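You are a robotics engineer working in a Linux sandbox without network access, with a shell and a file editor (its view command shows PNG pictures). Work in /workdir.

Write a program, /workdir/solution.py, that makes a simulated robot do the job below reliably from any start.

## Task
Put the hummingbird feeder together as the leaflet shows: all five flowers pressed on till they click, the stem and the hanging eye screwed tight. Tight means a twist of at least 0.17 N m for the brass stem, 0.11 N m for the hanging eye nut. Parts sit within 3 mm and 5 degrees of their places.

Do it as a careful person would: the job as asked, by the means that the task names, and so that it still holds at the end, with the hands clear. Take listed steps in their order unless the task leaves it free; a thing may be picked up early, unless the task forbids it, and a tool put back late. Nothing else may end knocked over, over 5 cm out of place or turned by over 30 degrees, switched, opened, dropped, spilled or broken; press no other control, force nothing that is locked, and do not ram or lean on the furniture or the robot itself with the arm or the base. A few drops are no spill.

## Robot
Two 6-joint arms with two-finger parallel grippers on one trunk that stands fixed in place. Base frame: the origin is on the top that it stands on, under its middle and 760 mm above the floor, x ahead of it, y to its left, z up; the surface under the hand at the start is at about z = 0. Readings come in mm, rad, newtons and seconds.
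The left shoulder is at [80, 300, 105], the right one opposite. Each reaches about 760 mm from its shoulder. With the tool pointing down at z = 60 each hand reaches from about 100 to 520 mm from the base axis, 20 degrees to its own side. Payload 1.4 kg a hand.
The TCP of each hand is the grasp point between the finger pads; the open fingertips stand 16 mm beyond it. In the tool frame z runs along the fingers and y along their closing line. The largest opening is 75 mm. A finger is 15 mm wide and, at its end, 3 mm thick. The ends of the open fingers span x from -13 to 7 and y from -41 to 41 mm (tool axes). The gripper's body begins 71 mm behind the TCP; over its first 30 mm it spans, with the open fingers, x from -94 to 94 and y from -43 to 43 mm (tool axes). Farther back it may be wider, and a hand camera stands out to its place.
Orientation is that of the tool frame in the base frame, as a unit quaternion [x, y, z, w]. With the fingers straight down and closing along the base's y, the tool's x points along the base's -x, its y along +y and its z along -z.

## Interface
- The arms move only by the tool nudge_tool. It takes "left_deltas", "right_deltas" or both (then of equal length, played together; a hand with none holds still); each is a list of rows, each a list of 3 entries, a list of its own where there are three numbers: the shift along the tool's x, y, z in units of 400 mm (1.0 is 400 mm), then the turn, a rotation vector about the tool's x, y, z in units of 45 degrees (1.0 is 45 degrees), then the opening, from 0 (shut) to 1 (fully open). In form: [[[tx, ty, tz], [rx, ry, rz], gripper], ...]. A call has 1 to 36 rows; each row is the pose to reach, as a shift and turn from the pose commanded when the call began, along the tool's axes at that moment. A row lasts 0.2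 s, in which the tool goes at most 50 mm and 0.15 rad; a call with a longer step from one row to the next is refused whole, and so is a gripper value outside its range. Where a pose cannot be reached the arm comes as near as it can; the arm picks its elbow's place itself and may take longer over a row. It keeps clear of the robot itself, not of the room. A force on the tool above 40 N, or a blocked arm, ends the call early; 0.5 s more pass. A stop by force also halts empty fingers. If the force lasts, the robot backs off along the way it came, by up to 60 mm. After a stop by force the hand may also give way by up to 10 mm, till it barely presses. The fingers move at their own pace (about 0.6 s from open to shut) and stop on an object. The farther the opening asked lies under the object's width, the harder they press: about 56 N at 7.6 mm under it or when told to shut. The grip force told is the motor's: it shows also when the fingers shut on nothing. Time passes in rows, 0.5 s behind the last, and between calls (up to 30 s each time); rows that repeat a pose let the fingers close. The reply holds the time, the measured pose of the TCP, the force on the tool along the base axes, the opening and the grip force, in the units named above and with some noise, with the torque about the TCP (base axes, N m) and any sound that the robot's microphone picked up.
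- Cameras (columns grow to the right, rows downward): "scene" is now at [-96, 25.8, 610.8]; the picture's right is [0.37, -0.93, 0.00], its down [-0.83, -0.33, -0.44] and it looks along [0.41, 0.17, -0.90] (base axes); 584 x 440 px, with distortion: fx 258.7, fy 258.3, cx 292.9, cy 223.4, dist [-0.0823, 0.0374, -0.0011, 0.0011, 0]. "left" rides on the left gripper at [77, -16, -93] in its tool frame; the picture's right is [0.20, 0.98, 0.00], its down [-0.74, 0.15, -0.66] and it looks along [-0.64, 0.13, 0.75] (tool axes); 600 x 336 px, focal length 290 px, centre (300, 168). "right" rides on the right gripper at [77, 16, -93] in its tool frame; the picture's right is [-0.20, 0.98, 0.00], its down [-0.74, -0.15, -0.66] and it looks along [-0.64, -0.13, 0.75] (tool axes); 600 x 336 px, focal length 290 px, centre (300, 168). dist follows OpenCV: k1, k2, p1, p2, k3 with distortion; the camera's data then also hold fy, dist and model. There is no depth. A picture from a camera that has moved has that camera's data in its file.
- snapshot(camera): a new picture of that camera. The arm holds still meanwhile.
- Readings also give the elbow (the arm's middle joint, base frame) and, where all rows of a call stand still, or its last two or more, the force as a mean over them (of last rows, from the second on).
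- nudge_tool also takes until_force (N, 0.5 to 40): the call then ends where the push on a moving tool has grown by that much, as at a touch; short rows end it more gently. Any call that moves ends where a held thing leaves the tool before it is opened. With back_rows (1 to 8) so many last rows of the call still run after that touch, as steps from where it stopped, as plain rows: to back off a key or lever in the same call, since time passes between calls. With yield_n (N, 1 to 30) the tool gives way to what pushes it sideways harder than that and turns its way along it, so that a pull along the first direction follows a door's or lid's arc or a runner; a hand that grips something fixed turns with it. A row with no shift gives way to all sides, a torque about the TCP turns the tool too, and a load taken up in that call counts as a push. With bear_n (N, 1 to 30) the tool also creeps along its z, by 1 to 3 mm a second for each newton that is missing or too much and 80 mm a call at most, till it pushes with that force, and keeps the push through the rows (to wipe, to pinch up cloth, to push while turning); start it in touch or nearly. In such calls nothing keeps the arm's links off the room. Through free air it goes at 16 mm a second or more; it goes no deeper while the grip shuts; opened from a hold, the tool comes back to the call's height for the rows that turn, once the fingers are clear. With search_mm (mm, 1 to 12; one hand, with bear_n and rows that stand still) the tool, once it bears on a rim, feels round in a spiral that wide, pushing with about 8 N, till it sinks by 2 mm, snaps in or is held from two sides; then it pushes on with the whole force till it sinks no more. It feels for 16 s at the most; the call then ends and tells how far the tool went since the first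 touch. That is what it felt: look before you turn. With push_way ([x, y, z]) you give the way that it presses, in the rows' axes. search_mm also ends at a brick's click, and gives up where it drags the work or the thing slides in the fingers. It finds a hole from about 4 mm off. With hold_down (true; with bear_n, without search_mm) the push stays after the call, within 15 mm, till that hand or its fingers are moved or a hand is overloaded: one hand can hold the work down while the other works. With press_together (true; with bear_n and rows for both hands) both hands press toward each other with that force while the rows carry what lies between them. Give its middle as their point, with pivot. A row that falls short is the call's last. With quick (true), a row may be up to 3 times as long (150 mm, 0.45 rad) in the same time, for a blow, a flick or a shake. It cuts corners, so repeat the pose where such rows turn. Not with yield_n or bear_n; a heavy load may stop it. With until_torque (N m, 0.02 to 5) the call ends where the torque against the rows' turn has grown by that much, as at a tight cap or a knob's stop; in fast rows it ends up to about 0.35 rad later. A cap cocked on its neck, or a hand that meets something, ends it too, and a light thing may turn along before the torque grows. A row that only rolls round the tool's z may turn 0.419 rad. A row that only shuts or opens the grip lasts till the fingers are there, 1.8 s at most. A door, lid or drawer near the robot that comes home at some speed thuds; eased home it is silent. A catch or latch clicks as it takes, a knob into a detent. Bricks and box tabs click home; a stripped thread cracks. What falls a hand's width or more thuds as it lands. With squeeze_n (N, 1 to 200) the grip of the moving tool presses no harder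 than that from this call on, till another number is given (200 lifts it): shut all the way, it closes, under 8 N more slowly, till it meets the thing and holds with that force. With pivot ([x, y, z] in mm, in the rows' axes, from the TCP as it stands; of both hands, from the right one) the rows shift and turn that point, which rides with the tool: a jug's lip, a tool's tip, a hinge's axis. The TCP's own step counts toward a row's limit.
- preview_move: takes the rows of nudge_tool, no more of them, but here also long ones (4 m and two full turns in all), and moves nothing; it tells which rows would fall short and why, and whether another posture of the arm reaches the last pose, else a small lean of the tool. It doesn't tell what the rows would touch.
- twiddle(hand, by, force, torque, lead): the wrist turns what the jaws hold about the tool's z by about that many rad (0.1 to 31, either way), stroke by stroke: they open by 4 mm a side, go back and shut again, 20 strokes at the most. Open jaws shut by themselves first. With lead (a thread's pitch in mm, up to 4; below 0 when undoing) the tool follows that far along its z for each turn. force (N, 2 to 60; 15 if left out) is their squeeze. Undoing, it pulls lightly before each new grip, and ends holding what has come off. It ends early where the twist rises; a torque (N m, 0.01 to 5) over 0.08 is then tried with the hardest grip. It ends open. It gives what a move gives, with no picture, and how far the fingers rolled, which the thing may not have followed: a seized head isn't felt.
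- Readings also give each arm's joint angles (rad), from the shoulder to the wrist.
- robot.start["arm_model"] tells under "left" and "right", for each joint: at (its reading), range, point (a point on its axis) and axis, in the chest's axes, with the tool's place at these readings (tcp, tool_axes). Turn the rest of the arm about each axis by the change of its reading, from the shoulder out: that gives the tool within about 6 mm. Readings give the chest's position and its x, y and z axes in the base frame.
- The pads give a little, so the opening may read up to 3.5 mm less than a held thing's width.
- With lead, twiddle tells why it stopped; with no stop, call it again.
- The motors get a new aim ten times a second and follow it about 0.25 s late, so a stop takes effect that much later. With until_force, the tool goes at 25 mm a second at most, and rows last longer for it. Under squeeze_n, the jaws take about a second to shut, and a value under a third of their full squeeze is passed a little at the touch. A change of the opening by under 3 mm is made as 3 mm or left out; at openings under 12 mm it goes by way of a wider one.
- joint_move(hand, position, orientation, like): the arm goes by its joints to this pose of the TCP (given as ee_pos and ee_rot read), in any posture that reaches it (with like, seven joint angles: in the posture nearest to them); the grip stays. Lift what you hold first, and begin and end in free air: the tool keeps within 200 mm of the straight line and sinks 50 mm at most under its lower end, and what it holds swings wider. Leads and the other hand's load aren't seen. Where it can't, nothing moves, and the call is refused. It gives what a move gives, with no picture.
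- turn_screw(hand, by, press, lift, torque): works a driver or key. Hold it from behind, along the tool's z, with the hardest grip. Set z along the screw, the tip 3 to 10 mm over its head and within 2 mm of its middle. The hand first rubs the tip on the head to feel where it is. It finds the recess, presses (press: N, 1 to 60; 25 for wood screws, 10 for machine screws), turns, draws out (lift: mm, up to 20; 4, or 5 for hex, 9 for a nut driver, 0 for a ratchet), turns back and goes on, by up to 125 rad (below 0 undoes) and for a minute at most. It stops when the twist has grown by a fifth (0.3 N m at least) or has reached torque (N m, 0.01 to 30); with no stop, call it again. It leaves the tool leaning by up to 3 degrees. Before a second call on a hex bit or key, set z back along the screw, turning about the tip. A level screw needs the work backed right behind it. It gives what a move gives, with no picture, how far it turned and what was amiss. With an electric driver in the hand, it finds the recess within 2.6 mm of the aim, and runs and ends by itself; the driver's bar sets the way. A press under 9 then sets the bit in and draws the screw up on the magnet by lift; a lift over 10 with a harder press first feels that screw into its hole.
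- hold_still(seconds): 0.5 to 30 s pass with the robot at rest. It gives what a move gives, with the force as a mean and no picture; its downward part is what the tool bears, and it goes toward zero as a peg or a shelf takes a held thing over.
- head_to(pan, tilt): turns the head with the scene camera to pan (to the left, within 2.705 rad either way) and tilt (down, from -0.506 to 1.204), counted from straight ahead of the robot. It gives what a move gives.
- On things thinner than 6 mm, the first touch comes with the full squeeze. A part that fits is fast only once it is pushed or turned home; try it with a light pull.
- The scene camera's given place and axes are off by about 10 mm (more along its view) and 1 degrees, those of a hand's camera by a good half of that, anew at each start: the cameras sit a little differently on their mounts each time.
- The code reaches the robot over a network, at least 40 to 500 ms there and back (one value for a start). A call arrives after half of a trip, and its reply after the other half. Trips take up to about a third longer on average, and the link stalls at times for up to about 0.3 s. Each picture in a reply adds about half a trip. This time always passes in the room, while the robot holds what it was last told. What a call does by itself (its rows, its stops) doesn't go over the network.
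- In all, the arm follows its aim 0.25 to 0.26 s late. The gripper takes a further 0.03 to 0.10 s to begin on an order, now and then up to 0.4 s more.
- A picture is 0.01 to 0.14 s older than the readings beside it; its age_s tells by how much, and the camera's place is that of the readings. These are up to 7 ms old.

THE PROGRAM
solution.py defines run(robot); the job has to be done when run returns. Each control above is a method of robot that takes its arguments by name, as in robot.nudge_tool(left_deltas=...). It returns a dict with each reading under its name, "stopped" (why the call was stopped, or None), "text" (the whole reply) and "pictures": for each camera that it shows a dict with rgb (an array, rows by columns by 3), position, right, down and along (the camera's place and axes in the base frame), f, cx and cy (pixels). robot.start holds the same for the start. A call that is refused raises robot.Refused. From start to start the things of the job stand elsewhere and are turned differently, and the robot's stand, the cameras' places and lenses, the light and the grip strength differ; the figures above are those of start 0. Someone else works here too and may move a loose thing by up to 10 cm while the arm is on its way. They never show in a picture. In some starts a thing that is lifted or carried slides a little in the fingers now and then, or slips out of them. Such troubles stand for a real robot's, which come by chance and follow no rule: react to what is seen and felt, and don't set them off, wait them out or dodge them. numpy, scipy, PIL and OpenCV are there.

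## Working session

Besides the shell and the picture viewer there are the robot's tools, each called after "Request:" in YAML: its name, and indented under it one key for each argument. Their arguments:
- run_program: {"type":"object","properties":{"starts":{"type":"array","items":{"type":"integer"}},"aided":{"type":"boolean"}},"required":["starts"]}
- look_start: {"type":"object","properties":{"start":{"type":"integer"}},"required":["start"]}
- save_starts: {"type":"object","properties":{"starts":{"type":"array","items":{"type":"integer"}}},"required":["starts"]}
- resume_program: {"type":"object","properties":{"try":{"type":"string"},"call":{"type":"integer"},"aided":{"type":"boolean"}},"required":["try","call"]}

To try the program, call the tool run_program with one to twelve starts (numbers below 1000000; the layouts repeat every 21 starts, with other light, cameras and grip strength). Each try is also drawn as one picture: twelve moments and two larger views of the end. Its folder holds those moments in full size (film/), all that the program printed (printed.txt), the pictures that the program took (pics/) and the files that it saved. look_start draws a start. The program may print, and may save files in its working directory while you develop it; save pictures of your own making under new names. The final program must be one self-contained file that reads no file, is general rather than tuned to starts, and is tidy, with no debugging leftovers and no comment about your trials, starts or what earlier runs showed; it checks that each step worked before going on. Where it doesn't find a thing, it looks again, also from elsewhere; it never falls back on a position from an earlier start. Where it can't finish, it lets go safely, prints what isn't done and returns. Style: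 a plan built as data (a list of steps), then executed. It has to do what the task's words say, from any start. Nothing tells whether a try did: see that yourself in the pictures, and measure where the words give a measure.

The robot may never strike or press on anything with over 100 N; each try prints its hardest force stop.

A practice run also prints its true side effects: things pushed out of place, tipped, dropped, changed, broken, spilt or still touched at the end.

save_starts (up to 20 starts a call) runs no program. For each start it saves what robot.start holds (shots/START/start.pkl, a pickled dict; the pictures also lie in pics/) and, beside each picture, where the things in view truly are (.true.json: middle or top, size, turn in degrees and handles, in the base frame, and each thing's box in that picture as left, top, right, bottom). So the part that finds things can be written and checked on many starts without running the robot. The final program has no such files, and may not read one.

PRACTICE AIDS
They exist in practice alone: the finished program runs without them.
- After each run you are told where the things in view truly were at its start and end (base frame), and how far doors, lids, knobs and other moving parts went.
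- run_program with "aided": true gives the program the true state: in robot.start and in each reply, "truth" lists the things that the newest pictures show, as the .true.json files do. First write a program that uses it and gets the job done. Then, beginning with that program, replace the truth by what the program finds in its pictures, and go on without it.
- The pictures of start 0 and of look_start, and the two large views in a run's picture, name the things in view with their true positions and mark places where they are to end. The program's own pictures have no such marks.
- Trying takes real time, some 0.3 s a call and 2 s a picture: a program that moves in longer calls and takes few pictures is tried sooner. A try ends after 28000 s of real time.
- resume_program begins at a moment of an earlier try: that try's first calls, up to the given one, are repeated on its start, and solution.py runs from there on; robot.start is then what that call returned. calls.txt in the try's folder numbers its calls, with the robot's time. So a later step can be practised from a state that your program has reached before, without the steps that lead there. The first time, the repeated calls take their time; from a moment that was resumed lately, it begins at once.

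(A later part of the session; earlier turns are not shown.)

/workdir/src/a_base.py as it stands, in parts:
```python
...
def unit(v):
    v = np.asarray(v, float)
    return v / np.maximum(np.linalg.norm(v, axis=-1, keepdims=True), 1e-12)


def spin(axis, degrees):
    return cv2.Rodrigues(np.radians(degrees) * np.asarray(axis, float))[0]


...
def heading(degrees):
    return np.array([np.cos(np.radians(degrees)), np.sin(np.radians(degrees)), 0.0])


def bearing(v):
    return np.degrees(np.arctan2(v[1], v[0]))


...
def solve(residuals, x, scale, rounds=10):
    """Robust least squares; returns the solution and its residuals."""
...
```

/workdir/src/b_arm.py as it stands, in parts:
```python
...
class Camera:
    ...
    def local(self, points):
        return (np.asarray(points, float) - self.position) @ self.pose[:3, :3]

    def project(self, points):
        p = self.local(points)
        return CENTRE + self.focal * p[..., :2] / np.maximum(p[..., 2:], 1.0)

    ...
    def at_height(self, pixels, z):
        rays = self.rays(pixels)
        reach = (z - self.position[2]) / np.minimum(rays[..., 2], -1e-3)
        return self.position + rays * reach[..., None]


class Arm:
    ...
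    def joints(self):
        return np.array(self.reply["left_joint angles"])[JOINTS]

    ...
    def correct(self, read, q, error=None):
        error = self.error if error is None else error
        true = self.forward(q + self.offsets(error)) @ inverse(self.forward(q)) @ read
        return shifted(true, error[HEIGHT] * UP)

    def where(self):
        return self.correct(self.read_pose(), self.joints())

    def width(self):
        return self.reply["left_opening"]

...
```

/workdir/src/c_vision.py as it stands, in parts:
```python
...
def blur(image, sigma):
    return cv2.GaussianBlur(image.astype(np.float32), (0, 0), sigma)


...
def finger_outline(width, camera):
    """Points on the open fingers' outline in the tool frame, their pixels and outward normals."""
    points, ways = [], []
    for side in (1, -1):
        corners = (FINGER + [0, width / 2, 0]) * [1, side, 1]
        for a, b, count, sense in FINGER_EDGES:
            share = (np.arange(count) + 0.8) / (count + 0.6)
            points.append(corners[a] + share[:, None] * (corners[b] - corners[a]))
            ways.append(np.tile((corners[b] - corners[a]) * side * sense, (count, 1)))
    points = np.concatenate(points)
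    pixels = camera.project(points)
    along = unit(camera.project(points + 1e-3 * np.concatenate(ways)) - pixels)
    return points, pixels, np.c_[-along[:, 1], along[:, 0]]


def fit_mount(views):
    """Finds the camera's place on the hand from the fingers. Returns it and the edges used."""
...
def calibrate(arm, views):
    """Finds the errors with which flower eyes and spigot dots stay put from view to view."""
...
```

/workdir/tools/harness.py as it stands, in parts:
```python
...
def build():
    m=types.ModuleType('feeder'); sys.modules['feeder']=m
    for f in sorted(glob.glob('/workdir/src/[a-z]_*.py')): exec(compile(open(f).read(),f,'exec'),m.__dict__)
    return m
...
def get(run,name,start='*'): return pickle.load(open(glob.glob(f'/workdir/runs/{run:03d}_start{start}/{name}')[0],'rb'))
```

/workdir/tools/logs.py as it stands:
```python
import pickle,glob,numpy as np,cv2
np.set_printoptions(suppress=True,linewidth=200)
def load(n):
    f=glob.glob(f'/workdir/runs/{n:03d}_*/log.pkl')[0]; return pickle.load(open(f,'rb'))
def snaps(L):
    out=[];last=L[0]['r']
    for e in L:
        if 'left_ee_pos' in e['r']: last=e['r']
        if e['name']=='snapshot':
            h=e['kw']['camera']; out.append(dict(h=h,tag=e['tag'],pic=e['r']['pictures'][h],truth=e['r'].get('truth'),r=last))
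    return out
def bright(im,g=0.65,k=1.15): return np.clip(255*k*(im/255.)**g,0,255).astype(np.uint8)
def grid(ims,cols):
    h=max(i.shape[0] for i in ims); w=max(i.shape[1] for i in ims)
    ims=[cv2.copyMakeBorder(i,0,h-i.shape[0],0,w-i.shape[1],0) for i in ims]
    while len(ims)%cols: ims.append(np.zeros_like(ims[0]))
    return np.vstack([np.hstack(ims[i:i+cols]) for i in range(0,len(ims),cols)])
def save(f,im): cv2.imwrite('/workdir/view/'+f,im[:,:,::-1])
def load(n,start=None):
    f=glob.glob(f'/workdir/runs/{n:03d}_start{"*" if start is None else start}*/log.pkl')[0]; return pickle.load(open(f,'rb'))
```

Request:
run_program:
  starts: [7,12,10,11]
  aided: true

```text
start 7: the program ran to its end; ended at 55 s after 21 calls; force stops 0; side effects: none; picture: runs/012_start7/film.png
truly, at the start (base frame, mm): feeder basin middle [344.0, -86.0, 35.0], turned -89.0 degrees; feeder cover middle [321.0, 417.0, 15.0], turned -97.0 degrees; ant moat cup middle [400.0, 237.0, 18.0], turned -90.0 degrees; yellow flower port middle [268.0, 262.0, 13.0], turned 0.0 degrees; yellow flower port middle [268.0, 201.0, 13.0], turned 0.0 degrees; yellow flower port middle [268.0, 140.0, 13.0], turned 0.0 degrees; yellow flower port middle [328.0, 262.0, 13.0], turned 0.0 degrees; yellow flower port middle [328.0, 201.0, 13.0], turned 0.0 degrees; brass stem middle [400.0, 142.0, 53.0], turned 0.0 degrees; hanging eye nut middle [330.0, 140.0, 24.0], turned 0.0 degrees; cup of rice middle [340.0, -330.0, 26.0], turned 0.0 degrees; tray of feeder parts middle [340.0, 202.0, 8.0], turned -90.0 degrees; cream jug middle [500.0, -420.0, 73.0], turned -160.0 degrees; hummingbird feeder leaflet middle [589.0, 190.0, 133.0], turned -97.0 degrees; walnut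 middle [298.0, -459.0, 23.0], turned -150.0 degrees; walnut middle [334.0, -480.0, 23.0], turned 90.0 degrees
truly, at the end (base frame, mm): feeder basin middle [344.0, -86.0, 35.0], turned -89.0 degrees; feeder cover middle [321.0, 417.0, 15.0], turned -97.0 degrees; ant moat cup middle [400.0, 237.0, 18.0], turned -90.0 degrees; yellow flower port middle [268.0, 262.0, 13.0], turned 0.0 degrees; yellow flower port middle [268.0, 201.0, 13.0], turned 0.0 degrees; yellow flower port middle [268.0, 140.0, 13.0], turned 0.0 degrees; yellow flower port middle [328.0, 262.0, 13.0], turned 0.0 degrees; yellow flower port middle [328.0, 201.0, 13.0], turned 0.0 degrees; brass stem middle [400.0, 142.0, 53.0], turned 0.0 degrees; hanging eye nut middle [330.0, 140.0, 24.0], turned 0.0 degrees; cup of rice middle [340.0, -330.0, 26.0], turned 0.0 degrees; cream jug middle [500.0, -420.0, 73.0], turned -160.0 degrees; walnut middle [298.0, -459.0, 23.0], turned -150.0 degrees; tray of feeder parts middle [340.0, 202.0, 8.0], turned -90.0 degrees; walnut middle [334.0, -480.0, 23.0], turned 90.0 degrees; nut bowl middle [310.0, -480.0, 21.0], turned 0.0 degrees
[271.12 203.63  18.5 ] [328.53 413.61  20.5 ]
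(14, np.float64(0.31707390933566965)) [ -1.05  -8.78   8.95   0.17  -1.95 -47.95   1.42 -30.72 -34.91 -11.3   -0.56  -1.47  54.92] 1.0765910148620605
[208.45 246.84 151.36] [228.82 358.87 152.42] [275.7  418.69 140.28] [313.68 385.54 130.94] [255.6  340.68 118.62] [186.31 195.85 133.15] [239.2  213.81 128.33] [175.25 290.86 131.47] [207.93 253.62 125.68] [163.02 235.55 123.07]

start 12: the program ran to its end; ended at 54 s after 19 calls; force stops 0; side effects: none; picture: runs/012_start12/film.png
truly, at the start (base frame, mm): feeder basin middle [308.0, -121.0, 35.0], turned -72.0 degrees; feeder cover middle [309.0, 429.0, 15.0], turned -101.0 degrees; ant moat cup middle [400.0, 237.0, 18.0], turned -90.0 degrees; yellow flower port middle [268.0, 262.0, 13.0], turned 0.0 degrees; yellow flower port middle [268.0, 201.0, 13.0], turned 0.0 degrees; yellow flower port middle [268.0, 140.0, 13.0], turned 0.0 degrees; yellow flower port middle [328.0, 262.0, 13.0], turned 0.0 degrees; yellow flower port middle [328.0, 201.0, 13.0], turned 0.0 degrees; brass stem middle [400.0, 142.0, 53.0], turned 0.0 degrees; hanging eye nut middle [330.0, 140.0, 24.0], turned 0.0 degrees; cup of rice middle [340.0, -330.0, 26.0], turned 0.0 degrees; tray of feeder parts middle [340.0, 202.0, 8.0], turned -90.0 degrees; cream jug middle [500.0, -420.0, 73.0], turned -160.0 degrees; hummingbird feeder leaflet middle [596.0, 213.0, 133.0], turned -86.0 degrees; walnut middle [334.0, -480.0, 23.0], turned 90.0 degrees; nut bowl middle [310.0, -480.0, 21.0], turned 0.0 degrees
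truly, at the end (base frame, mm): feeder basin middle [308.0, -121.0, 35.0], turned -72.0 degrees; feeder cover middle [309.0, 429.0, 15.0], turned -101.0 degrees; ant moat cup middle [400.0, 237.0, 18.0], turned -90.0 degrees; yellow flower port middle [268.0, 262.0, 13.0], turned 0.0 degrees; yellow flower port middle [268.0, 201.0, 13.0], turned 0.0 degrees; yellow flower port middle [268.0, 140.0, 13.0], turned 0.0 degrees; yellow flower port middle [328.0, 262.0, 13.0], turned 0.0 degrees; yellow flower port middle [328.0, 201.0, 13.0], turned 0.0 degrees; brass stem middle [400.0, 142.0, 53.0], turned 0.0 degrees; hanging eye nut middle [330.0, 140.0, 24.0], turned 0.0 degrees; cup of rice middle [340.0, -330.0, 26.0], turned 0.0 degrees; cream jug middle [500.0, -420.0, 73.0], turned -160.0 degrees; walnut middle [298.0, -459.0, 23.0], turned -150.0 degrees; walnut middle [334.0, -480.0, 23.0], turned 90.0 degrees; tray of feeder parts middle [340.0, 202.0, 8.0], turned -90.0 degrees; nut bowl middle [310.0, -480.0, 21.0], turned 0.0 degrees
[262.27 210.61  18.5 ] [290.63 406.27  20.5 ]
unreachable [176.45 298.92 141.32]
(16, np.float64(0.5265296970942361)) [  8.62  -9.19   4.75   0.12   0.56 -21.72  -0.5  -26.56 -17.73 -12.28  -0.48   0.42  -0.17] 0.9891066551208496
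[238.79 231.46 150.16] [259.88 364.2  148.06] [263.76 419.65 131.61] [305.67 387.9  118.22] [245.35 324.12 120.1 ] [203.48 181.81 138.42] [254.79 205.77 122.06] [220.14 241.53 132.62] [164.43 212.62 134.37]

start 10: the program ran to its end; ended at 62 s after 21 calls; force stops 0; side effects: none; picture: runs/012_start10/film.png
truly, at the start (base frame, mm): feeder basin middle [272.0, -150.0, 35.0], turned 167.0 degrees; feeder cover middle [337.0, 411.0, 15.0], turned -89.0 degrees; ant moat cup middle [397.0, 216.0, 18.0], turned -49.0 degrees; yellow flower port middle [268.0, 262.0, 13.0], turned 0.0 degrees; yellow flower port middle [268.0, 201.0, 13.0], turned 0.0 degrees; yellow flower port middle [268.0, 140.0, 13.0], turned 0.0 degrees; yellow flower port middle [328.0, 262.0, 13.0], turned 0.0 degrees; yellow flower port middle [328.0, 201.0, 13.0], turned 0.0 degrees; brass stem middle [400.0, 142.0, 53.0], turned 0.0 degrees; hanging eye nut middle [354.0, 135.0, 16.0], turned 127.0 degrees; cup of rice middle [340.0, -330.0, 26.0], turned 0.0 degrees; tray of feeder parts middle [340.0, 202.0, 8.0], turned -90.0 degrees; cream jug middle [500.0, -420.0, 73.0], turned -160.0 degrees; walnut middle [298.0, -459.0, 23.0], turned -150.0 degrees; walnut middle [334.0, -480.0, 23.0], turned 90.0 degrees; hummingbird feeder leaflet middle [613.0, 212.0, 133.0], turned -84.0 degrees
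truly, at the end (base frame, mm): feeder basin middle [272.0, -150.0, 35.0], turned 167.0 degrees; feeder cover middle [337.0, 411.0, 15.0], turned -89.0 degrees; ant moat cup middle [397.0, 216.0, 18.0], turned -49.0 degrees; yellow flower port middle [268.0, 262.0, 13.0], turned 0.0 degrees; yellow flower port middle [268.0, 201.0, 13.0], turned 0.0 degrees; yellow flower port middle [268.0, 140.0, 13.0], turned 0.0 degrees; yellow flower port middle [328.0, 262.0, 13.0], turned 0.0 degrees; yellow flower port middle [328.0, 201.0, 13.0], turned 0.0 degrees; brass stem middle [400.0, 142.0, 53.0], turned 0.0 degrees; hanging eye nut middle [354.0, 135.0, 16.0], turned 127.0 degrees; cup of rice middle [340.0, -330.0, 26.0], turned 0.0 degrees; cream jug middle [500.0, -420.0, 73.0], turned -160.0 degrees; tray of feeder parts middle [340.0, 202.0, 8.0], turned -90.0 degrees; walnut middle [298.0, -459.0, 23.0], turned -150.0 degrees; walnut middle [334.0, -480.0, 23.0], turned 90.0 degrees; nut bowl middle [310.0, -480.0, 21.0], turned 0.0 degrees
[272.62 149.44  18.5 ] [357.02 408.21  20.5 ]
(57, np.float64(0.9509630506371749)) [  1.48 -10.49  10.03   1.01   1.41 -45.55   8.1  -14.29 -38.67  -3.32  -0.5    1.    39.45] 1.08793306350708
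[214.38 245.89 154.14] [231.26 359.67 155.08] [306.35 417.15 139.09] [346.74 383.82 128.79] [286.31 337.25 119.83] [196.55 153.76 135.2 ] [246.49 162.69 130.87] [200.5  254.83 136.39] [223.72 207.29 129.21] [172.43 195.46 127.68]

start 11: the program ran to its end; ended at 46 s after 17 calls; force stops 0; side effects: none; picture: runs/012_start11/film.png
truly, at the start (base frame, mm): feeder basin middle [185.0, -134.0, 35.0], turned 66.0 degrees; feeder cover middle [218.0, 435.0, 15.0], turned -94.0 degrees; ant moat cup middle [300.0, 237.0, 18.0], turned -90.0 degrees; yellow flower port middle [168.0, 262.0, 13.0], turned 0.0 degrees; yellow flower port middle [168.0, 201.0, 13.0], turned 0.0 degrees; yellow flower port middle [167.0, 112.0, 13.0], turned -65.0 degrees; yellow flower port middle [220.0, 269.0, 13.0], turned 57.0 degrees; yellow flower port middle [228.0, 201.0, 13.0], turned 0.0 degrees; brass stem middle [294.0, 163.0, 15.0], turned 64.0 degrees; hanging eye nut middle [230.0, 140.0, 24.0], turned 0.0 degrees; hummingbird feeder leaflet middle [512.0, 219.0, 133.0], turned -90.0 degrees; cream jug middle [400.0, -420.0, 73.0], turned -160.0 degrees; cup of rice middle [240.0, -330.0, 26.0], turned 0.0 degrees; tray of feeder parts middle [240.0, 202.0, 8.0], turned -90.0 degrees; juice glass middle [492.0, -120.0, 54.0], turned -90.0 degrees; citrus press middle [493.0, -120.0, 111.0], turned -90.0 degrees
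truly, at the end (base frame, mm): feeder basin middle [185.0, -134.0, 35.0], turned 66.0 degrees; feeder cover middle [218.0, 435.0, 15.0], turned -94.0 degrees; ant moat cup middle [300.0, 237.0, 18.0], turned -90.0 degrees; yellow flower port middle [168.0, 262.0, 13.0], turned 0.0 degrees; yellow flower port middle [168.0, 201.0, 13.0], turned 0.0 degrees; yellow flower port middle [167.0, 112.0, 13.0], turned -65.0 degrees; yellow flower port middle [220.0, 269.0, 13.0], turned 57.0 degrees; yellow flower port middle [228.0, 201.0, 13.0], turned 0.0 degrees; brass stem middle [294.0, 163.0, 15.0], turned 64.0 degrees; hanging eye nut middle [230.0, 140.0, 24.0], turned 0.0 degrees; cream jug middle [400.0, -420.0, 73.0], turned -160.0 degrees; tray of feeder parts middle [240.0, 202.0, 8.0], turned -90.0 degrees; cup of rice middle [240.0, -330.0, 26.0], turned 0.0 degrees; juice glass middle [492.0, -120.0, 54.0], turned -90.0 degrees; citrus press middle [493.0, -120.0, 111.0], turned -90.0 degrees; nut bowl middle [210.0, -480.0, 21.0], turned 0.0 degrees
[226.91 221.63  18.5 ] [227.55 435.15  20.5 ]
unreachable [143.13 311.88 141.32]
unreachable [123.75 241.09 131.47]
(40, np.float64(1.0352343884427624)) [  2.04  -1.72   4.63   0.36   6.47 -14.72  25.15  -2.17 -49.83  -2.17  -3.57   3.39  63.62] 0.886683464050293
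[206.99 239.91 148.67] [228.91 353.15 148.5 ] [172.38 416.94 136.21] [222.68 400.68 124.97] [174.74 341.98 112.84] [146.61 211.1  128.1 ] [186.64 229.3  126.04] [158.63 271.54 121.66]
```

```bash
cd /workdir; cat > /tmp/v.py <<'E'
import sys; sys.path.insert(0,'/workdir/tools')
from harness import *
from logs import bright,grid,save
F=build(); globals().update({k:v for k,v in F.__dict__.items() if not k.startswith('__')})
p,u,n=finger_outline(75,Camera(np.eye(4),np.zeros(13))); print(p[[0,20,40,60]],u[[0,20,40,60]],n[[0,20,40,60]])
E
python /tmp/v.py
```

```text
[[  6.21  41.03  12.16]
 [ -3.23  37.5   14.61]
 [  6.42 -43.62  -3.17]
 [-19.65 -38.33  -0.39]] [[390.12 150.95]
 [374.13 161.84]
 [189.34 139.44]
 [205.83 184.7 ]] [[-0.85  0.53]
 [ 0.9   0.44]
 [ 0.76  0.65]
 [-0.98 -0.22]]
```

```bash
cd /workdir; sed -i 's/np.c_\[-along\[:, 1\], along\[:, 0\]\]/np.c_[along[:, 1], -along[:, 0]]/' src/c_vision.py; cat > /tmp/v.py <<'E'
import sys; sys.path.insert(0,'/workdir/tools')
from harness import *
from logs import bright,grid,save
F=build(); globals().update({k:v for k,v in F.__dict__.items() if not k.startswith('__')})
ims=[]
for st in (7,12,10,11):
    arm,views,truth=get(12,'views.pkl',st)
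    print(st,fit_mount(views)[0][6:]); print('  ',calibrate(arm,views),arm.error,[len(v.marks) for v in views])
    if st in(12,10):
      for v in views[:8]:
        im=bright(v.rgb).copy()
        for m in v.marks: cv2.circle(im,(round(m[0]),round(m[1])),7,(0,255,255))
        for u in finger_outline(v.width,Camera(np.eye(4),arm.error))[1]: cv2.circle(im,(round(u[0]),round(u[1])),1,(0,255,0))
        ims.append(im[::-1,::-1])
save('a.png',cv2.resize(grid(ims,4),None,fx=.8,fy=.8,interpolation=cv2.INTER_AREA))
E
python /tmp/v.py
```

```text
7 [ 2.06 -1.48  4.88  0.21 -0.7   0.07 -3.79]
   (95, np.float64(0.6188577807831696)) [ 0.1   0.38 -0.61  0.96 -3.02  2.81  0.17 -0.9   2.95  0.28  0.04 -0.24 -0.22] [29, 25, 17, 7, 15, 24, 26, 18, 22, 14]
12 [ 0.93  2.03 -5.53 -0.74 -1.06  0.17 -1.14]
   (56, np.float64(0.653286145737689)) [  1.    -1.88  -1.23   3.09  -5.78  -1.38  -0.82   3.16 -11.83  -0.44  -0.37  -0.1   12.19] [17, 23, 14, 8, 15, 19, 16, 12, 9]
10 [ 4.36 -3.78  2.83  0.29 -0.61  0.03 -4.43]
   (67, np.float64(0.6559162789468382)) [ 0.06 -0.53  1.31  1.73  0.43 -2.88  3.01 -3.35  0.75  0.28 -0.08 -0.15 -1.07] [22, 23, 17, 9, 12, 13, 12, 7, 11, 15]
11 [ 6.5   1.71  5.03  0.27  0.2  -0.06  0.86]
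   (65, np.float64(0.8799013985921484)) [ -1.04  -1.75   5.5   -0.29   0.23 -12.56   5.07   3.25  -0.53   0.79   0.78  -0.24  13.09] [16, 19, 15, 8, 4, 20, 20, 11]
```

View /workdir/view/a.png

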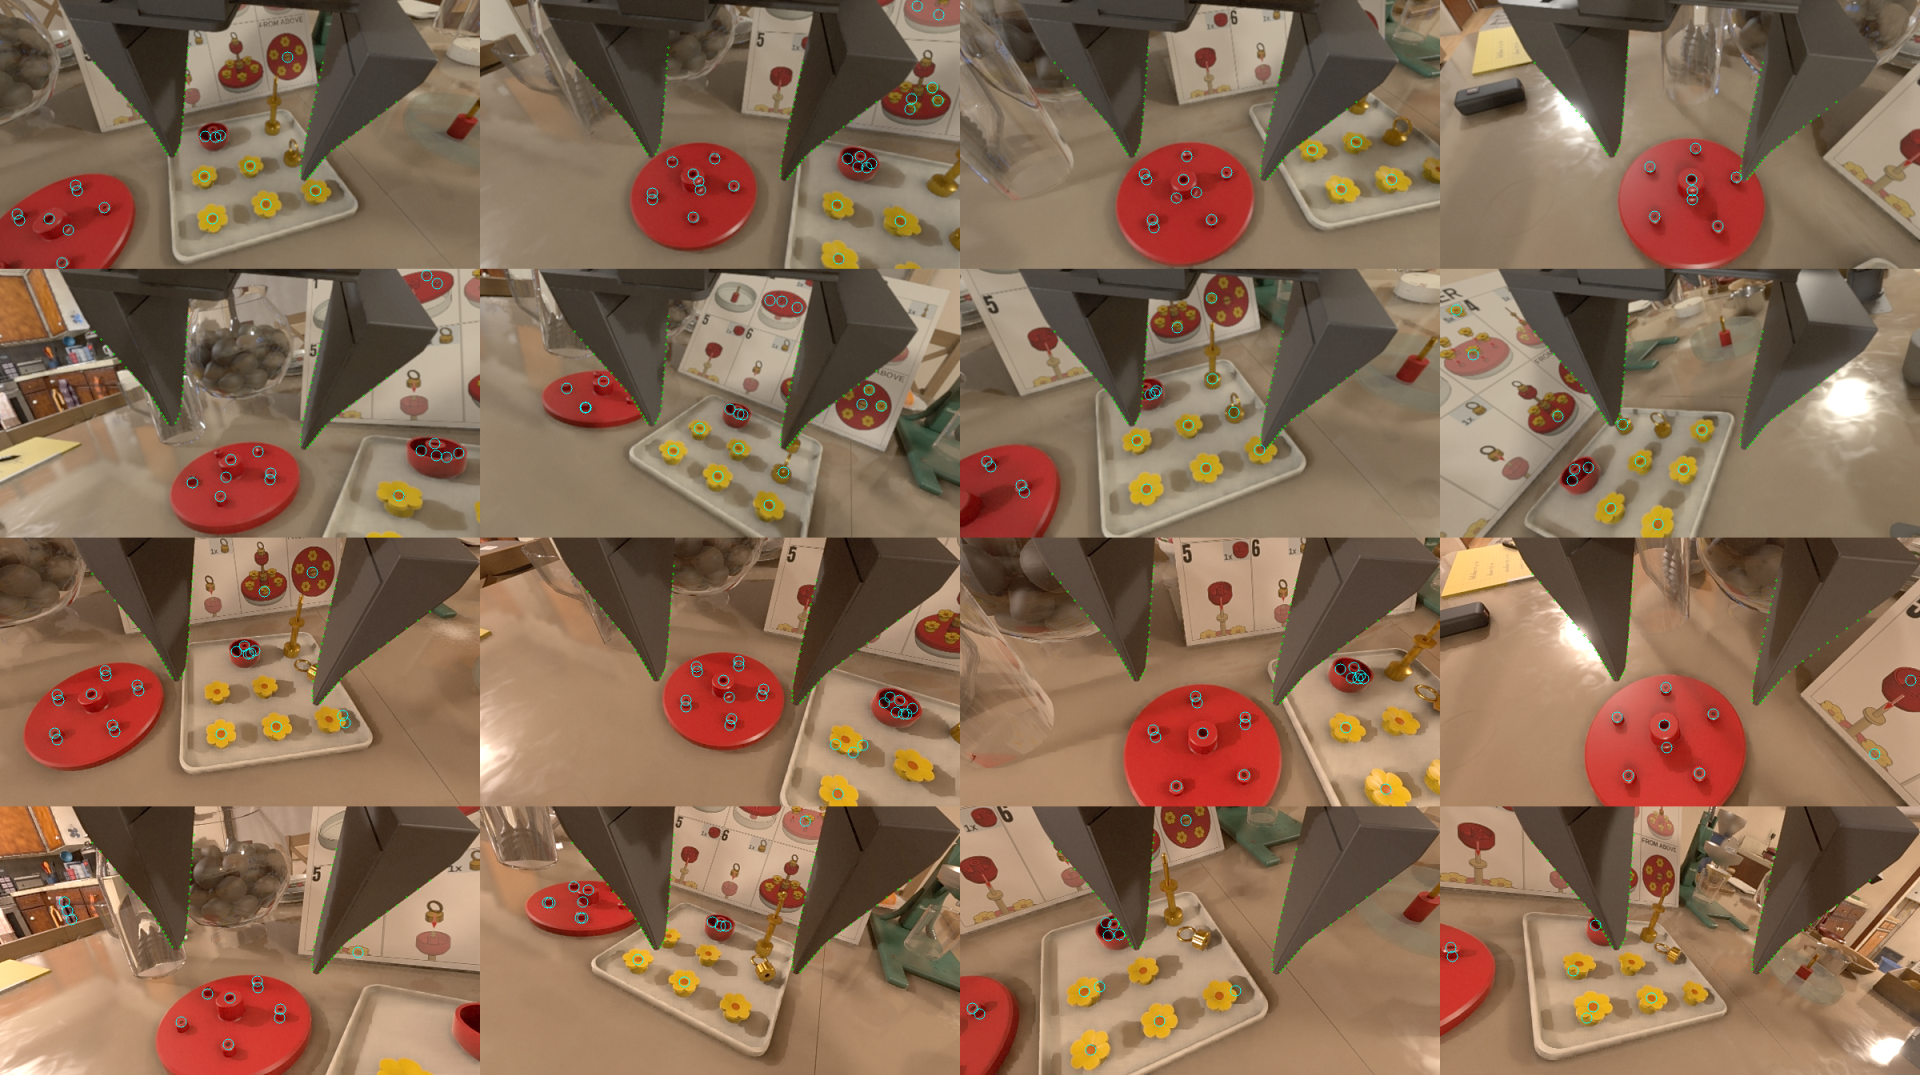

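```bash
cd /workdir; cat > /tmp/v.py <<'E'
import sys; sys.path.insert(0,'/workdir/tools')
from harness import *
from logs import bright,grid,save
F=build(); globals().update({k:v for k,v in F.__dict__.items() if not k.startswith('__')})
ims=[]
for st in (7,12,10,11):
    arm,views,truth=get(12,'views.pkl',st)
    for v,box in ((views[2],(40,160,220,400)),(views[0],(50,210,190,430))):
        c=v.rgb[box[0]:box[1],box[2]:box[3]][::-1,::-1]; f=blur(c,0.6)+6
        a=np.log(f[...,0]/f[...,1]); b=np.log(f[...,1]/f[...,2])
        row=[bright(c),np.repeat(np.clip(a*170,0,255).astype(np.uint8)[...,None],3,2),np.repeat(np.clip(b*130+30,0,255).astype(np.uint8)[...,None],3,2)]
        ims+=[cv2.resize(r,(330,220),interpolation=cv2.INTER_CUBIC) for r in row]
save('a.png',grid(ims,6))
E
python /tmp/v.py
```

```text
(no output)
```

View /workdir/view/a.png

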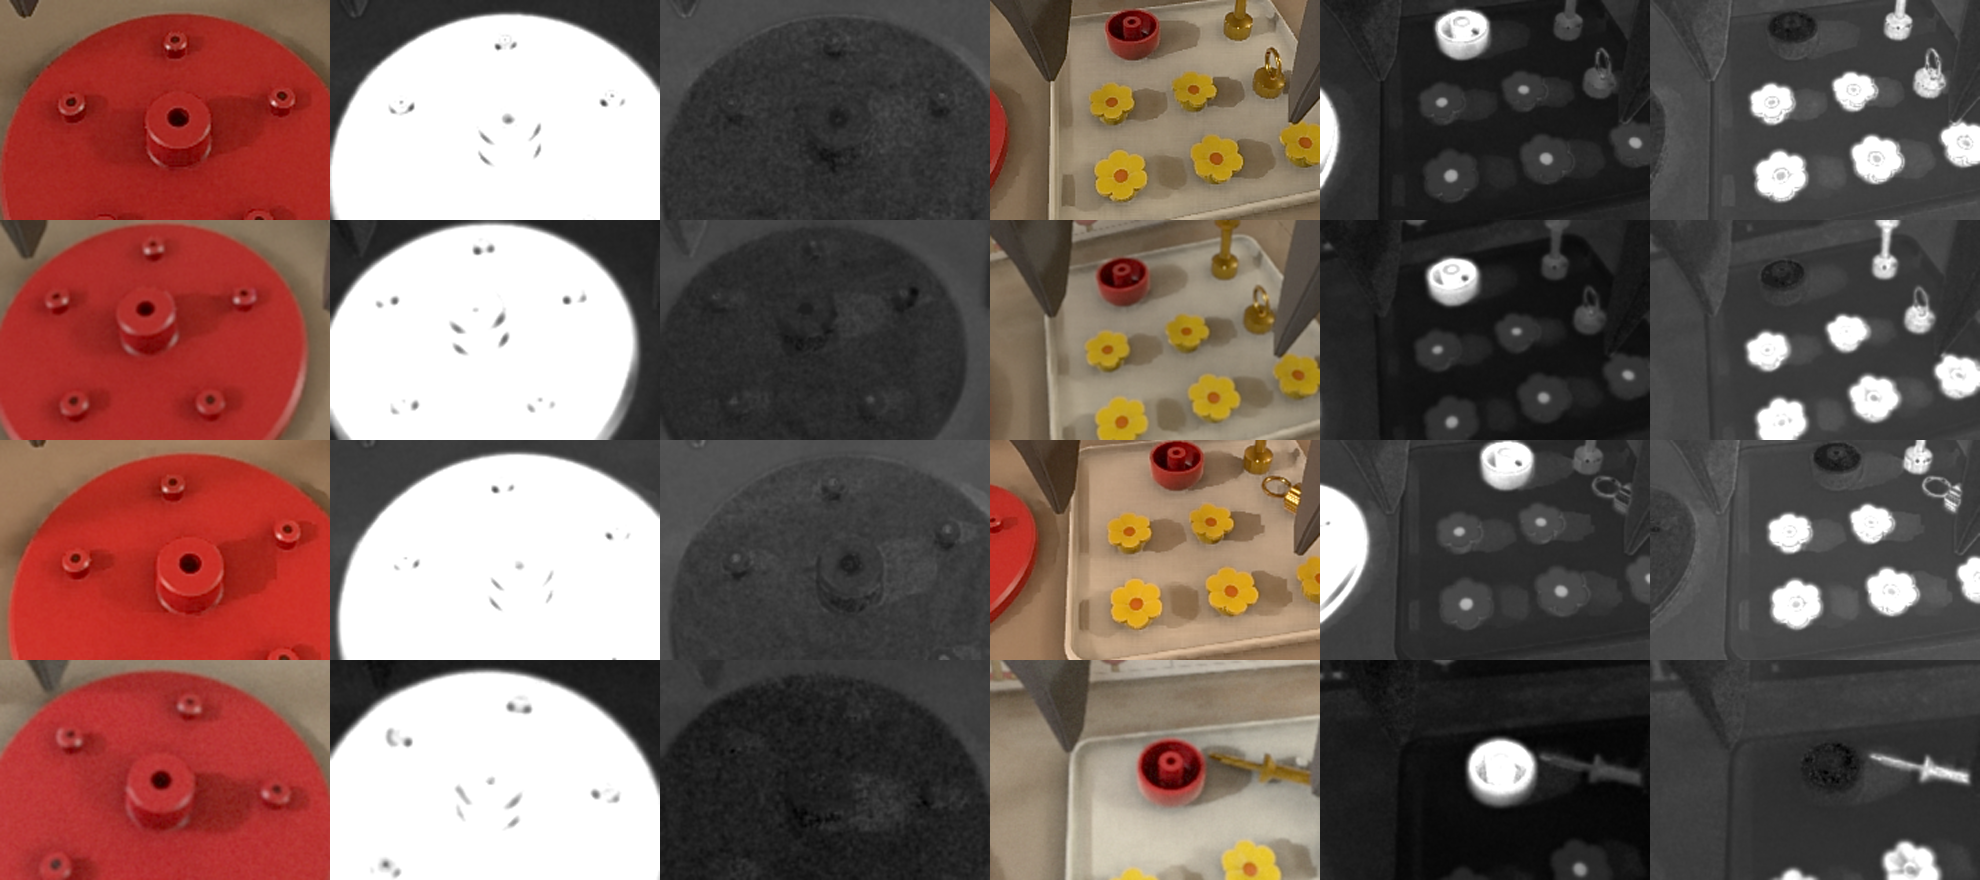

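```bash
cd /workdir/src; cat > c_vision.py <<'E'
# ---------------------------------------------------------------- pictures

# One finger in the tool frame, y counted from its pad: the edges that the camera sees, and its bulk.
FINGER = np.array([[6.18, 3.12, 14.61], [6.53, 7.57, -11.75], [7.0, 23.16, -50],
                   [6.18, 0, 14.61], [-5.92, 0, 14.61], [-47.68, 2.52, -31]])
FINGER_EDGES = ((0, 1, 8, 1), (1, 2, 10, 1), (3, 4, 3, -1), (4, 5, 14, -1))
FINGER_KNEE = [[6.5, 7.6, -11.8], [6.5, 0, -11.8], [-30, 1.4, -11.8], [-30, 7.6, -11.8]]
FINGER_BULK = (np.array([[6.2, 3.1, TIP], [6.2, 0, TIP], [-5.9, 0, TIP], [-5.9, 3.1, TIP]] + FINGER_KNEE),
               np.array(FINGER_KNEE + [[7, 31, -69], [7, 0, -69], [-82, 3, -69], [-82, 20, -69]]))
PALM = np.array([[x, y, z] for x in (-94, 10) for y in (-45, 45) for z in (-68, -100)])
SIZE = (336, 600)


def sample(image, pixels):
    p = np.asarray(pixels, np.float32)
    values = ndi.map_coordinates(image, [p[..., 1].ravel(), p[..., 0].ravel()], order=1, mode="nearest")
    return values.reshape(p.shape[:-1])


def blur(image, sigma):
    return cv2.GaussianBlur(image.astype(np.float32), (0, 0), sigma)


def circle(radius, count=32):
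    return radius * np.array([heading(a) for a in np.arange(count) * 360 / count])


def paint(pieces, camera, mask=None):
    """The pixels covered by convex pieces."""
    mask = np.zeros(SIZE, np.uint8) if mask is None else mask
    for piece in pieces:
        corners = np.clip(camera.project(piece), -3000, 3000)
        cv2.fillConvexPoly(mask, cv2.convexHull(np.rint(corners * 16).astype(np.int32)), 1, shift=4)
    return mask


def hand_pieces(width):
    return [(piece + [0, width / 2, 0]) * [1, side, 1] for piece in FINGER_BULK for side in (1, -1)] + [PALM]


def find_edges(image, pixels, normals, reach):
    """Where the image rises most steeply along each normal, and how steeply."""
    t = np.arange(-reach - 1, reach + 1.01, 0.5)
    v = sample(image, pixels[:, None] + normals[:, None] * t[None, :, None])
    g = v[:, 2:] - v[:, :-2]
    g, t = 0.25 * g[:, :-2] + 0.5 * g[:, 1:-1] + 0.25 * g[:, 2:], t[2:-2]
    k, i = np.clip(g.argmax(1), 1, len(t) - 2), np.arange(len(pixels))
    a, b, c = g[i, k - 1], g[i, k], g[i, k + 1]
    at = t[k] + 0.5 * np.clip(0.5 * (a - c) / np.minimum(a - 2 * b + c, -1e-9), -0.5, 0.5)
    return pixels + normals * at[:, None], b * ((b >= a) & (b >= c))


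class View:
    """A hand picture with the readings it was taken at. The grey fingers give its white balance."""

    def __init__(self, arm, rgb, read):
        self.arm, self.rgb, self.read = arm, rgb, read
        self.q, self.width = arm.joints(), arm.width()
        self.develop()

    def develop(self):
        hand = paint(hand_pieces(self.width), Camera(np.eye(4), self.arm.error))
        self.hidden = cv2.dilate(hand, np.ones((5, 5), np.uint8)) > 0
        grey = np.median(self.rgb[cv2.erode(hand, np.ones((25, 25), np.uint8)) > 0], axis=0) + 4
        r, g, b = np.moveaxis(blur(self.rgb, 0.6) * (grey.mean() / grey).astype(np.float32), 2, 0)
        self.grey = grey
        self.ratio = {"red": np.log((r + 8) / (g + 8)), "yellow": np.log((g + 8) / (b + 8))}
        self.excess = {"red": r - g, "yellow": g - b}
        self.mask = {"red": (self.ratio["red"] > 0.55) & (self.ratio["yellow"] < 0.35),
                     "yellow": self.ratio["yellow"] > 0.55}

    def tool(self, error=None):
        return self.arm.correct(self.read, self.q, error)

    def camera(self, error=None):
        return Camera(self.tool(error), self.arm.error if error is None else error)

    def sees(self, pixels):
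        inside = (np.abs(pixels - CENTRE) < CENTRE - 2).all(-1)
        return inside & (sample(self.hidden.astype(np.uint8), pixels) == 0)


def round_spots(view, image, within, z, radius, ring):
    """Level round spots at height z that are brighter than all round them: centres and contrasts."""
    camera = view.camera()
    bump = blur(image, 1.3) - blur(image, 4.0)
    rows, cols = np.nonzero((bump == ndi.maximum_filter(bump, 5)) & (bump > 0.03) & within)
    centres = camera.at_height(np.c_[cols, rows], z)
    centres = centres[np.linalg.norm(centres - camera.position, axis=1) < 450]
    grid = np.c_[np.mgrid[-1:1.01:0.125, -1:1.01:0.125].reshape(2, -1).T * ring, np.zeros(289)]
    grid = grid[np.linalg.norm(grid, axis=1) < ring]
    core, contrast = np.linalg.norm(grid, axis=1) < 0.6 * radius, np.zeros(0)
    for _ in range(4 if len(centres) else 0):
        inner = sample(image, camera.project(centres[:, None] + grid))
        outer = sample(image, camera.project(centres[:, None] + circle(ring, 16)))
        level, peak = np.median(outer, axis=1), inner[:, core].mean(1)
        w = np.clip((inner - level[:, None]) / np.maximum(peak - level, 1e-3)[:, None] - 0.3, 0, 0.5) + 1e-9
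        centres = centres + w @ grid / w.sum(1)[:, None]
        contrast = peak - np.sort(outer, axis=1)[:, -2]
    keep = []
    for i in np.argsort(-contrast):
        apart = all(np.linalg.norm(centres[i] - centres[j]) > ring for j in keep)
        if apart and view.sees(camera.project(centres[i] + circle(radius, 8))).all():
            keep.append(i)
    return centres[keep], contrast[keep]


# ---------------------------------------------------------------- marks on the parts

TRAY_FLOOR = 4.0
EYE_Z = 14.5
SPIGOT_Z, SPIGOT_RING = 20.5, 51.0


def flower_eyes(view, z):
    """Centres of orange discs at height z that have yellow petals all round."""
    yellow = view.mask["yellow"]
    centres, contrast = round_spots(view, view.ratio["red"], ndi.binary_fill_holes(yellow), z, 4.4, 7.5)
    centres = centres[contrast > 0.2]
    petals = view.camera().project(centres[:, None] + circle(11, 16))
    seen = view.sees(petals)
    return centres[((sample(yellow.astype(np.float32), petals) > 0.5) & seen).sum(1) > 0.85 * seen.sum(1)]


def spigots(centre, yaw):
    return centre + SPIGOT_RING * np.array([heading(yaw + 72 * k) for k in range(5)])


def spigot_dots(view, z, slack=5.0):
    """The dark dots at height z that make the cover's ring of five: dots, ring centre and yaw."""
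    red = ndi.binary_fill_holes(ndi.binary_closing(view.mask["red"], iterations=2))
    dark = -np.log(blur(view.rgb[..., 0], 0.5) + 20)
    dots, contrast = round_spots(view, dark, ndi.binary_erosion(red, iterations=2), z, 2.2, 3.9)
    dots, contrast = dots[contrast > 0.06], contrast[contrast > 0.06]
    best, found = 0, None
    for a in dots:
        for b in dots:
            for apart in (72, 144):
                chord = np.linalg.norm(b - a)
                if abs(chord / (2 * SPIGOT_RING * np.sin(np.radians(apart / 2))) - 1) > slack / 40:
                    continue
                centre = (a + b) / 2 + np.cross(UP, b - a) / 2 / np.tan(np.radians(apart / 2))
                ring = centre + np.array([spin(UP, 72 * k) @ (a - centre) for k in range(5)])
                gaps = np.linalg.norm(ring[:, None] - dots, axis=2)
                hit = gaps.min(1) < slack
                on_red = sample(red.astype(np.float32), view.camera().project(centre + circle(35, 12))).mean()
                score = (np.minimum(contrast[gaps.argmin(1)], 0.3) + 0.3 - 0.1 * gaps.min(1) / slack)[hit].sum()
                if hit.sum() >= 3 and on_red > 0.5 and score > best:
                    best, found = score, (dots[gaps.argmin(1)[hit]], np.nonzero(hit)[0])
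    if found is None:
        return np.zeros((0, 3)), None, None
    dots, index = found
    model = spigots(np.zeros(3), 0)[index]
    a, b = model - model.mean(0), dots - dots.mean(0)
    yaw = bearing([(a * b).sum(), np.cross(a, b)[:, 2].sum()])
    return dots, dots.mean(0) - spin(UP, yaw) @ model.mean(0), yaw


E
cat > d_calib.py <<'E'
# ---------------------------------------------------------------- calibration

def finger_outline(width, camera):
    """Points on the open fingers' outline in the tool frame, their pixels and outward normals."""
    points, ways = [], []
    for side in (1, -1):
        corners = (FINGER + [0, width / 2, 0]) * [1, side, 1]
        for a, b, count, sense in FINGER_EDGES:
            share = (np.arange(count) + 0.8) / (count + 0.6)
            points.append(corners[a] + share[:, None] * (corners[b] - corners[a]))
            ways.append(np.tile((corners[b] - corners[a]) * side * sense, (count, 1)))
    points = np.concatenate(points)
    pixels = camera.project(points)
    along = unit(camera.project(points + 1e-3 * np.concatenate(ways)) - pixels)
    return points, pixels, np.c_[along[:, 1], -along[:, 0]]


def finger_misfit(edges, error):
    miss = Camera(np.eye(4), error).project(edges[:, :3]) - edges[:, 3:5]
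    return (miss * edges[:, 5:]).sum(1) * min(1, np.sqrt(40 / len(edges)))


def fit_mount(views):
    """Finds the camera's place on the hand from the fingers. Returns it and the edges used."""
    images = [np.log(blur(v.rgb[..., 0], 0.6) + 25) for v in views]
    soft = [blur(image, 1.5) for image in images[:4]]
    grid = np.mgrid[-14:14.1, -14:14.1].reshape(2, -1).T
    best, error = -np.inf, None
    for depth in range(-24, 25, 4):
        trial = np.zeros(len(ERROR_SPREAD))
        trial[CAMERA][2] = depth
        camera, total = Camera(np.eye(4), trial), 0
        for view, image in zip(views, soft):
            points, pixels, normals = finger_outline(view.width, camera)
            moved = pixels - grid[:, None] * FOCAL / camera.local(points)[None, :, 2:]
            rise = sample(image, moved + 2 * normals) - sample(image, moved - 2 * normals)
            total = total + np.clip(rise, -0.1, 0.25).sum(1)
        if total.max() > best:
            trial[CAMERA][:2] = grid[total.argmax()]
            best, error = total.max(), trial
    for reach in (6, 4, 2, 2):
        found = []
        for view, image in zip(views, images):
            points, pixels, normals = finger_outline(view.width, Camera(np.eye(4), error))
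            pixels, rise = find_edges(image, pixels, normals, reach)
            found.append(np.c_[points, pixels, normals][rise > 0.04])
        edges = np.concatenate(found)
        error, _ = solve(lambda e: np.r_[finger_misfit(edges, e), 0.3 * e / ERROR_SPREAD], error, 0.5, 5)
    return error, edges


def calibrate(arm, views):
    """Finds the errors with which flower eyes and spigot dots stay put from view to view.

    Returns how many marks agree with those of another view, and their typical gap.
    """
    arm.error, edges = fit_mount(views)
    for gates in ((24, 16, 10, 6), (4, 2.5, 1.5)):
        marks = []
        for view in views:
            view.develop()
            points = np.r_[flower_eyes(view, TRAY_FLOOR + EYE_Z), spigot_dots(view, SPIGOT_Z, gates[-1] + 1)[0]]
            marks.append((view.camera().project(points), points[:, 2]))
        owner = np.concatenate([np.full(len(z), i) for i, (_, z) in enumerate(marks)])
        z = np.concatenate([z for _, z in marks])
        alike = np.abs(z[:, None] - z) < 0.5
        a, b = np.nonzero(np.triu(alike & (owner[:, None] == owner) & (np.abs(z - SPIGOT_Z) < 0.5), 1))

        def spots(e):
            return np.concatenate([v.camera(e).at_height(*m) for v, m in zip(views, marks)])

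        for gate in gates:
            p = spots(arm.error)
            gap = np.linalg.norm(p[:, None] - p, axis=2)
            first, second = np.nonzero((gap < gate) & alike & (owner[:, None] < owner))
            if len(first) < 6:
                return 0, np.inf
            weight = 1 / np.sqrt(np.bincount(np.r_[first, second], minlength=len(p))[first] + 1.0)
            chords = 2 * SPIGOT_RING * np.sin(np.radians(np.where(gap[a, b] < 78, 36, 72)))

            def residuals(e):
                p = spots(e)
                apart = np.r_[((p[first] - p[second])[:, :2] * weight[:, None]).ravel(),
                              0.7 * (np.linalg.norm(p[a] - p[b], axis=1) - chords)]
                return np.r_[apart * 3 / gate, finger_misfit(edges, e), 0.3 * e / ERROR_SPREAD]

            arm.error, _ = solve(residuals, arm.error, 0.7, 4)
    p = spots(arm.error)
    return len(set(first) | set(second)), np.median(np.linalg.norm(p[first] - p[second], axis=1))


E
cd ..; cat > /tmp/v.py <<'E'
import sys; sys.path.insert(0,'/workdir/tools')
from harness import *
from logs import bright,grid,save
F=build(); globals().update({k:v for k,v in F.__dict__.items() if not k.startswith('__')})
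ims=[]
for st in (7,12,10,11):
    arm,views,truth=get(12,'views.pkl',st); t=time.time()
    print(st,calibrate(arm,views),arm.error,time.time()-t); print('   ',np.array([np.log(v.grey[:2]/v.grey[1:]) for v in views]).T)
    for v in views[:8:2]:
        im=bright(v.rgb).copy(); c=v.camera()
        im[v.hidden]=im[v.hidden]*[.6,.6,1.3]
        for k,col in (('red',(255,255,255)),('yellow',(0,0,255))):
            m=v.mask[k]; im[m&~ndi.binary_erosion(m)]=col
        for m in c.project(np.r_[flower_eyes(v,18.5),spigot_dots(v,20.5)[0]]): cv2.circle(im,(round(m[0]),round(m[1])),7,(0,255,255))
        ims.append(im[::-1,::-1])
save('a.png',cv2.resize(grid(ims,4),None,fx=.8,fy=.8,interpolation=cv2.INTER_AREA))
E
python /tmp/v.py
```

```text
7 (66, np.float64(0.5394016724168533)) [ 0.01  0.7  -0.82  0.97 -2.98  3.57  0.22 -1.23  3.42  0.17  0.03 -0.19 -0.85] 2.0082366466522217
    [[0.22 0.2  0.14 0.2  0.26 0.23 0.15 0.21 0.26 0.19]
 [0.17 0.3  0.2  0.25 0.36 0.3  0.18 0.21 0.29 0.19]]
12 (54, np.float64(0.8213996076665249)) [ 0.44 -0.23 -2.29  3.23 -5.96  3.69 -0.81  1.89 -6.24 -0.96 -0.41 -0.09 -0.04] 1.8548026084899902
    [[0.14 0.21 0.13 0.14 0.2  0.18 0.09 0.15 0.12]
 [0.12 0.27 0.15 0.2  0.3  0.22 0.13 0.14 0.14]]
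10 (58, np.float64(0.6869690117369269)) [ 0.15 -0.26  1.12  1.75  0.49 -1.81  3.13 -3.67  1.26  0.17 -0.13 -0.16 -1.6 ] 1.856309175491333
    [[0.33 0.36 0.31 0.31 0.39 0.39 0.29 0.34 0.31 0.31]
 [0.28 0.36 0.27 0.31 0.43 0.36 0.24 0.3  0.31 0.22]]
11 (31, np.float64(0.35244889598128354)) [-0.43 -1.54  5.08 -0.46  0.17 -9.71  5.95  1.96  3.43  0.33  0.42 -0.17  4.47] 1.5372340679168701
    [[0.1  0.11 0.09 0.14 0.09 0.08 0.08 0.15]
 [0.08 0.16 0.1  0.13 0.18 0.19 0.05 0.18]]
```

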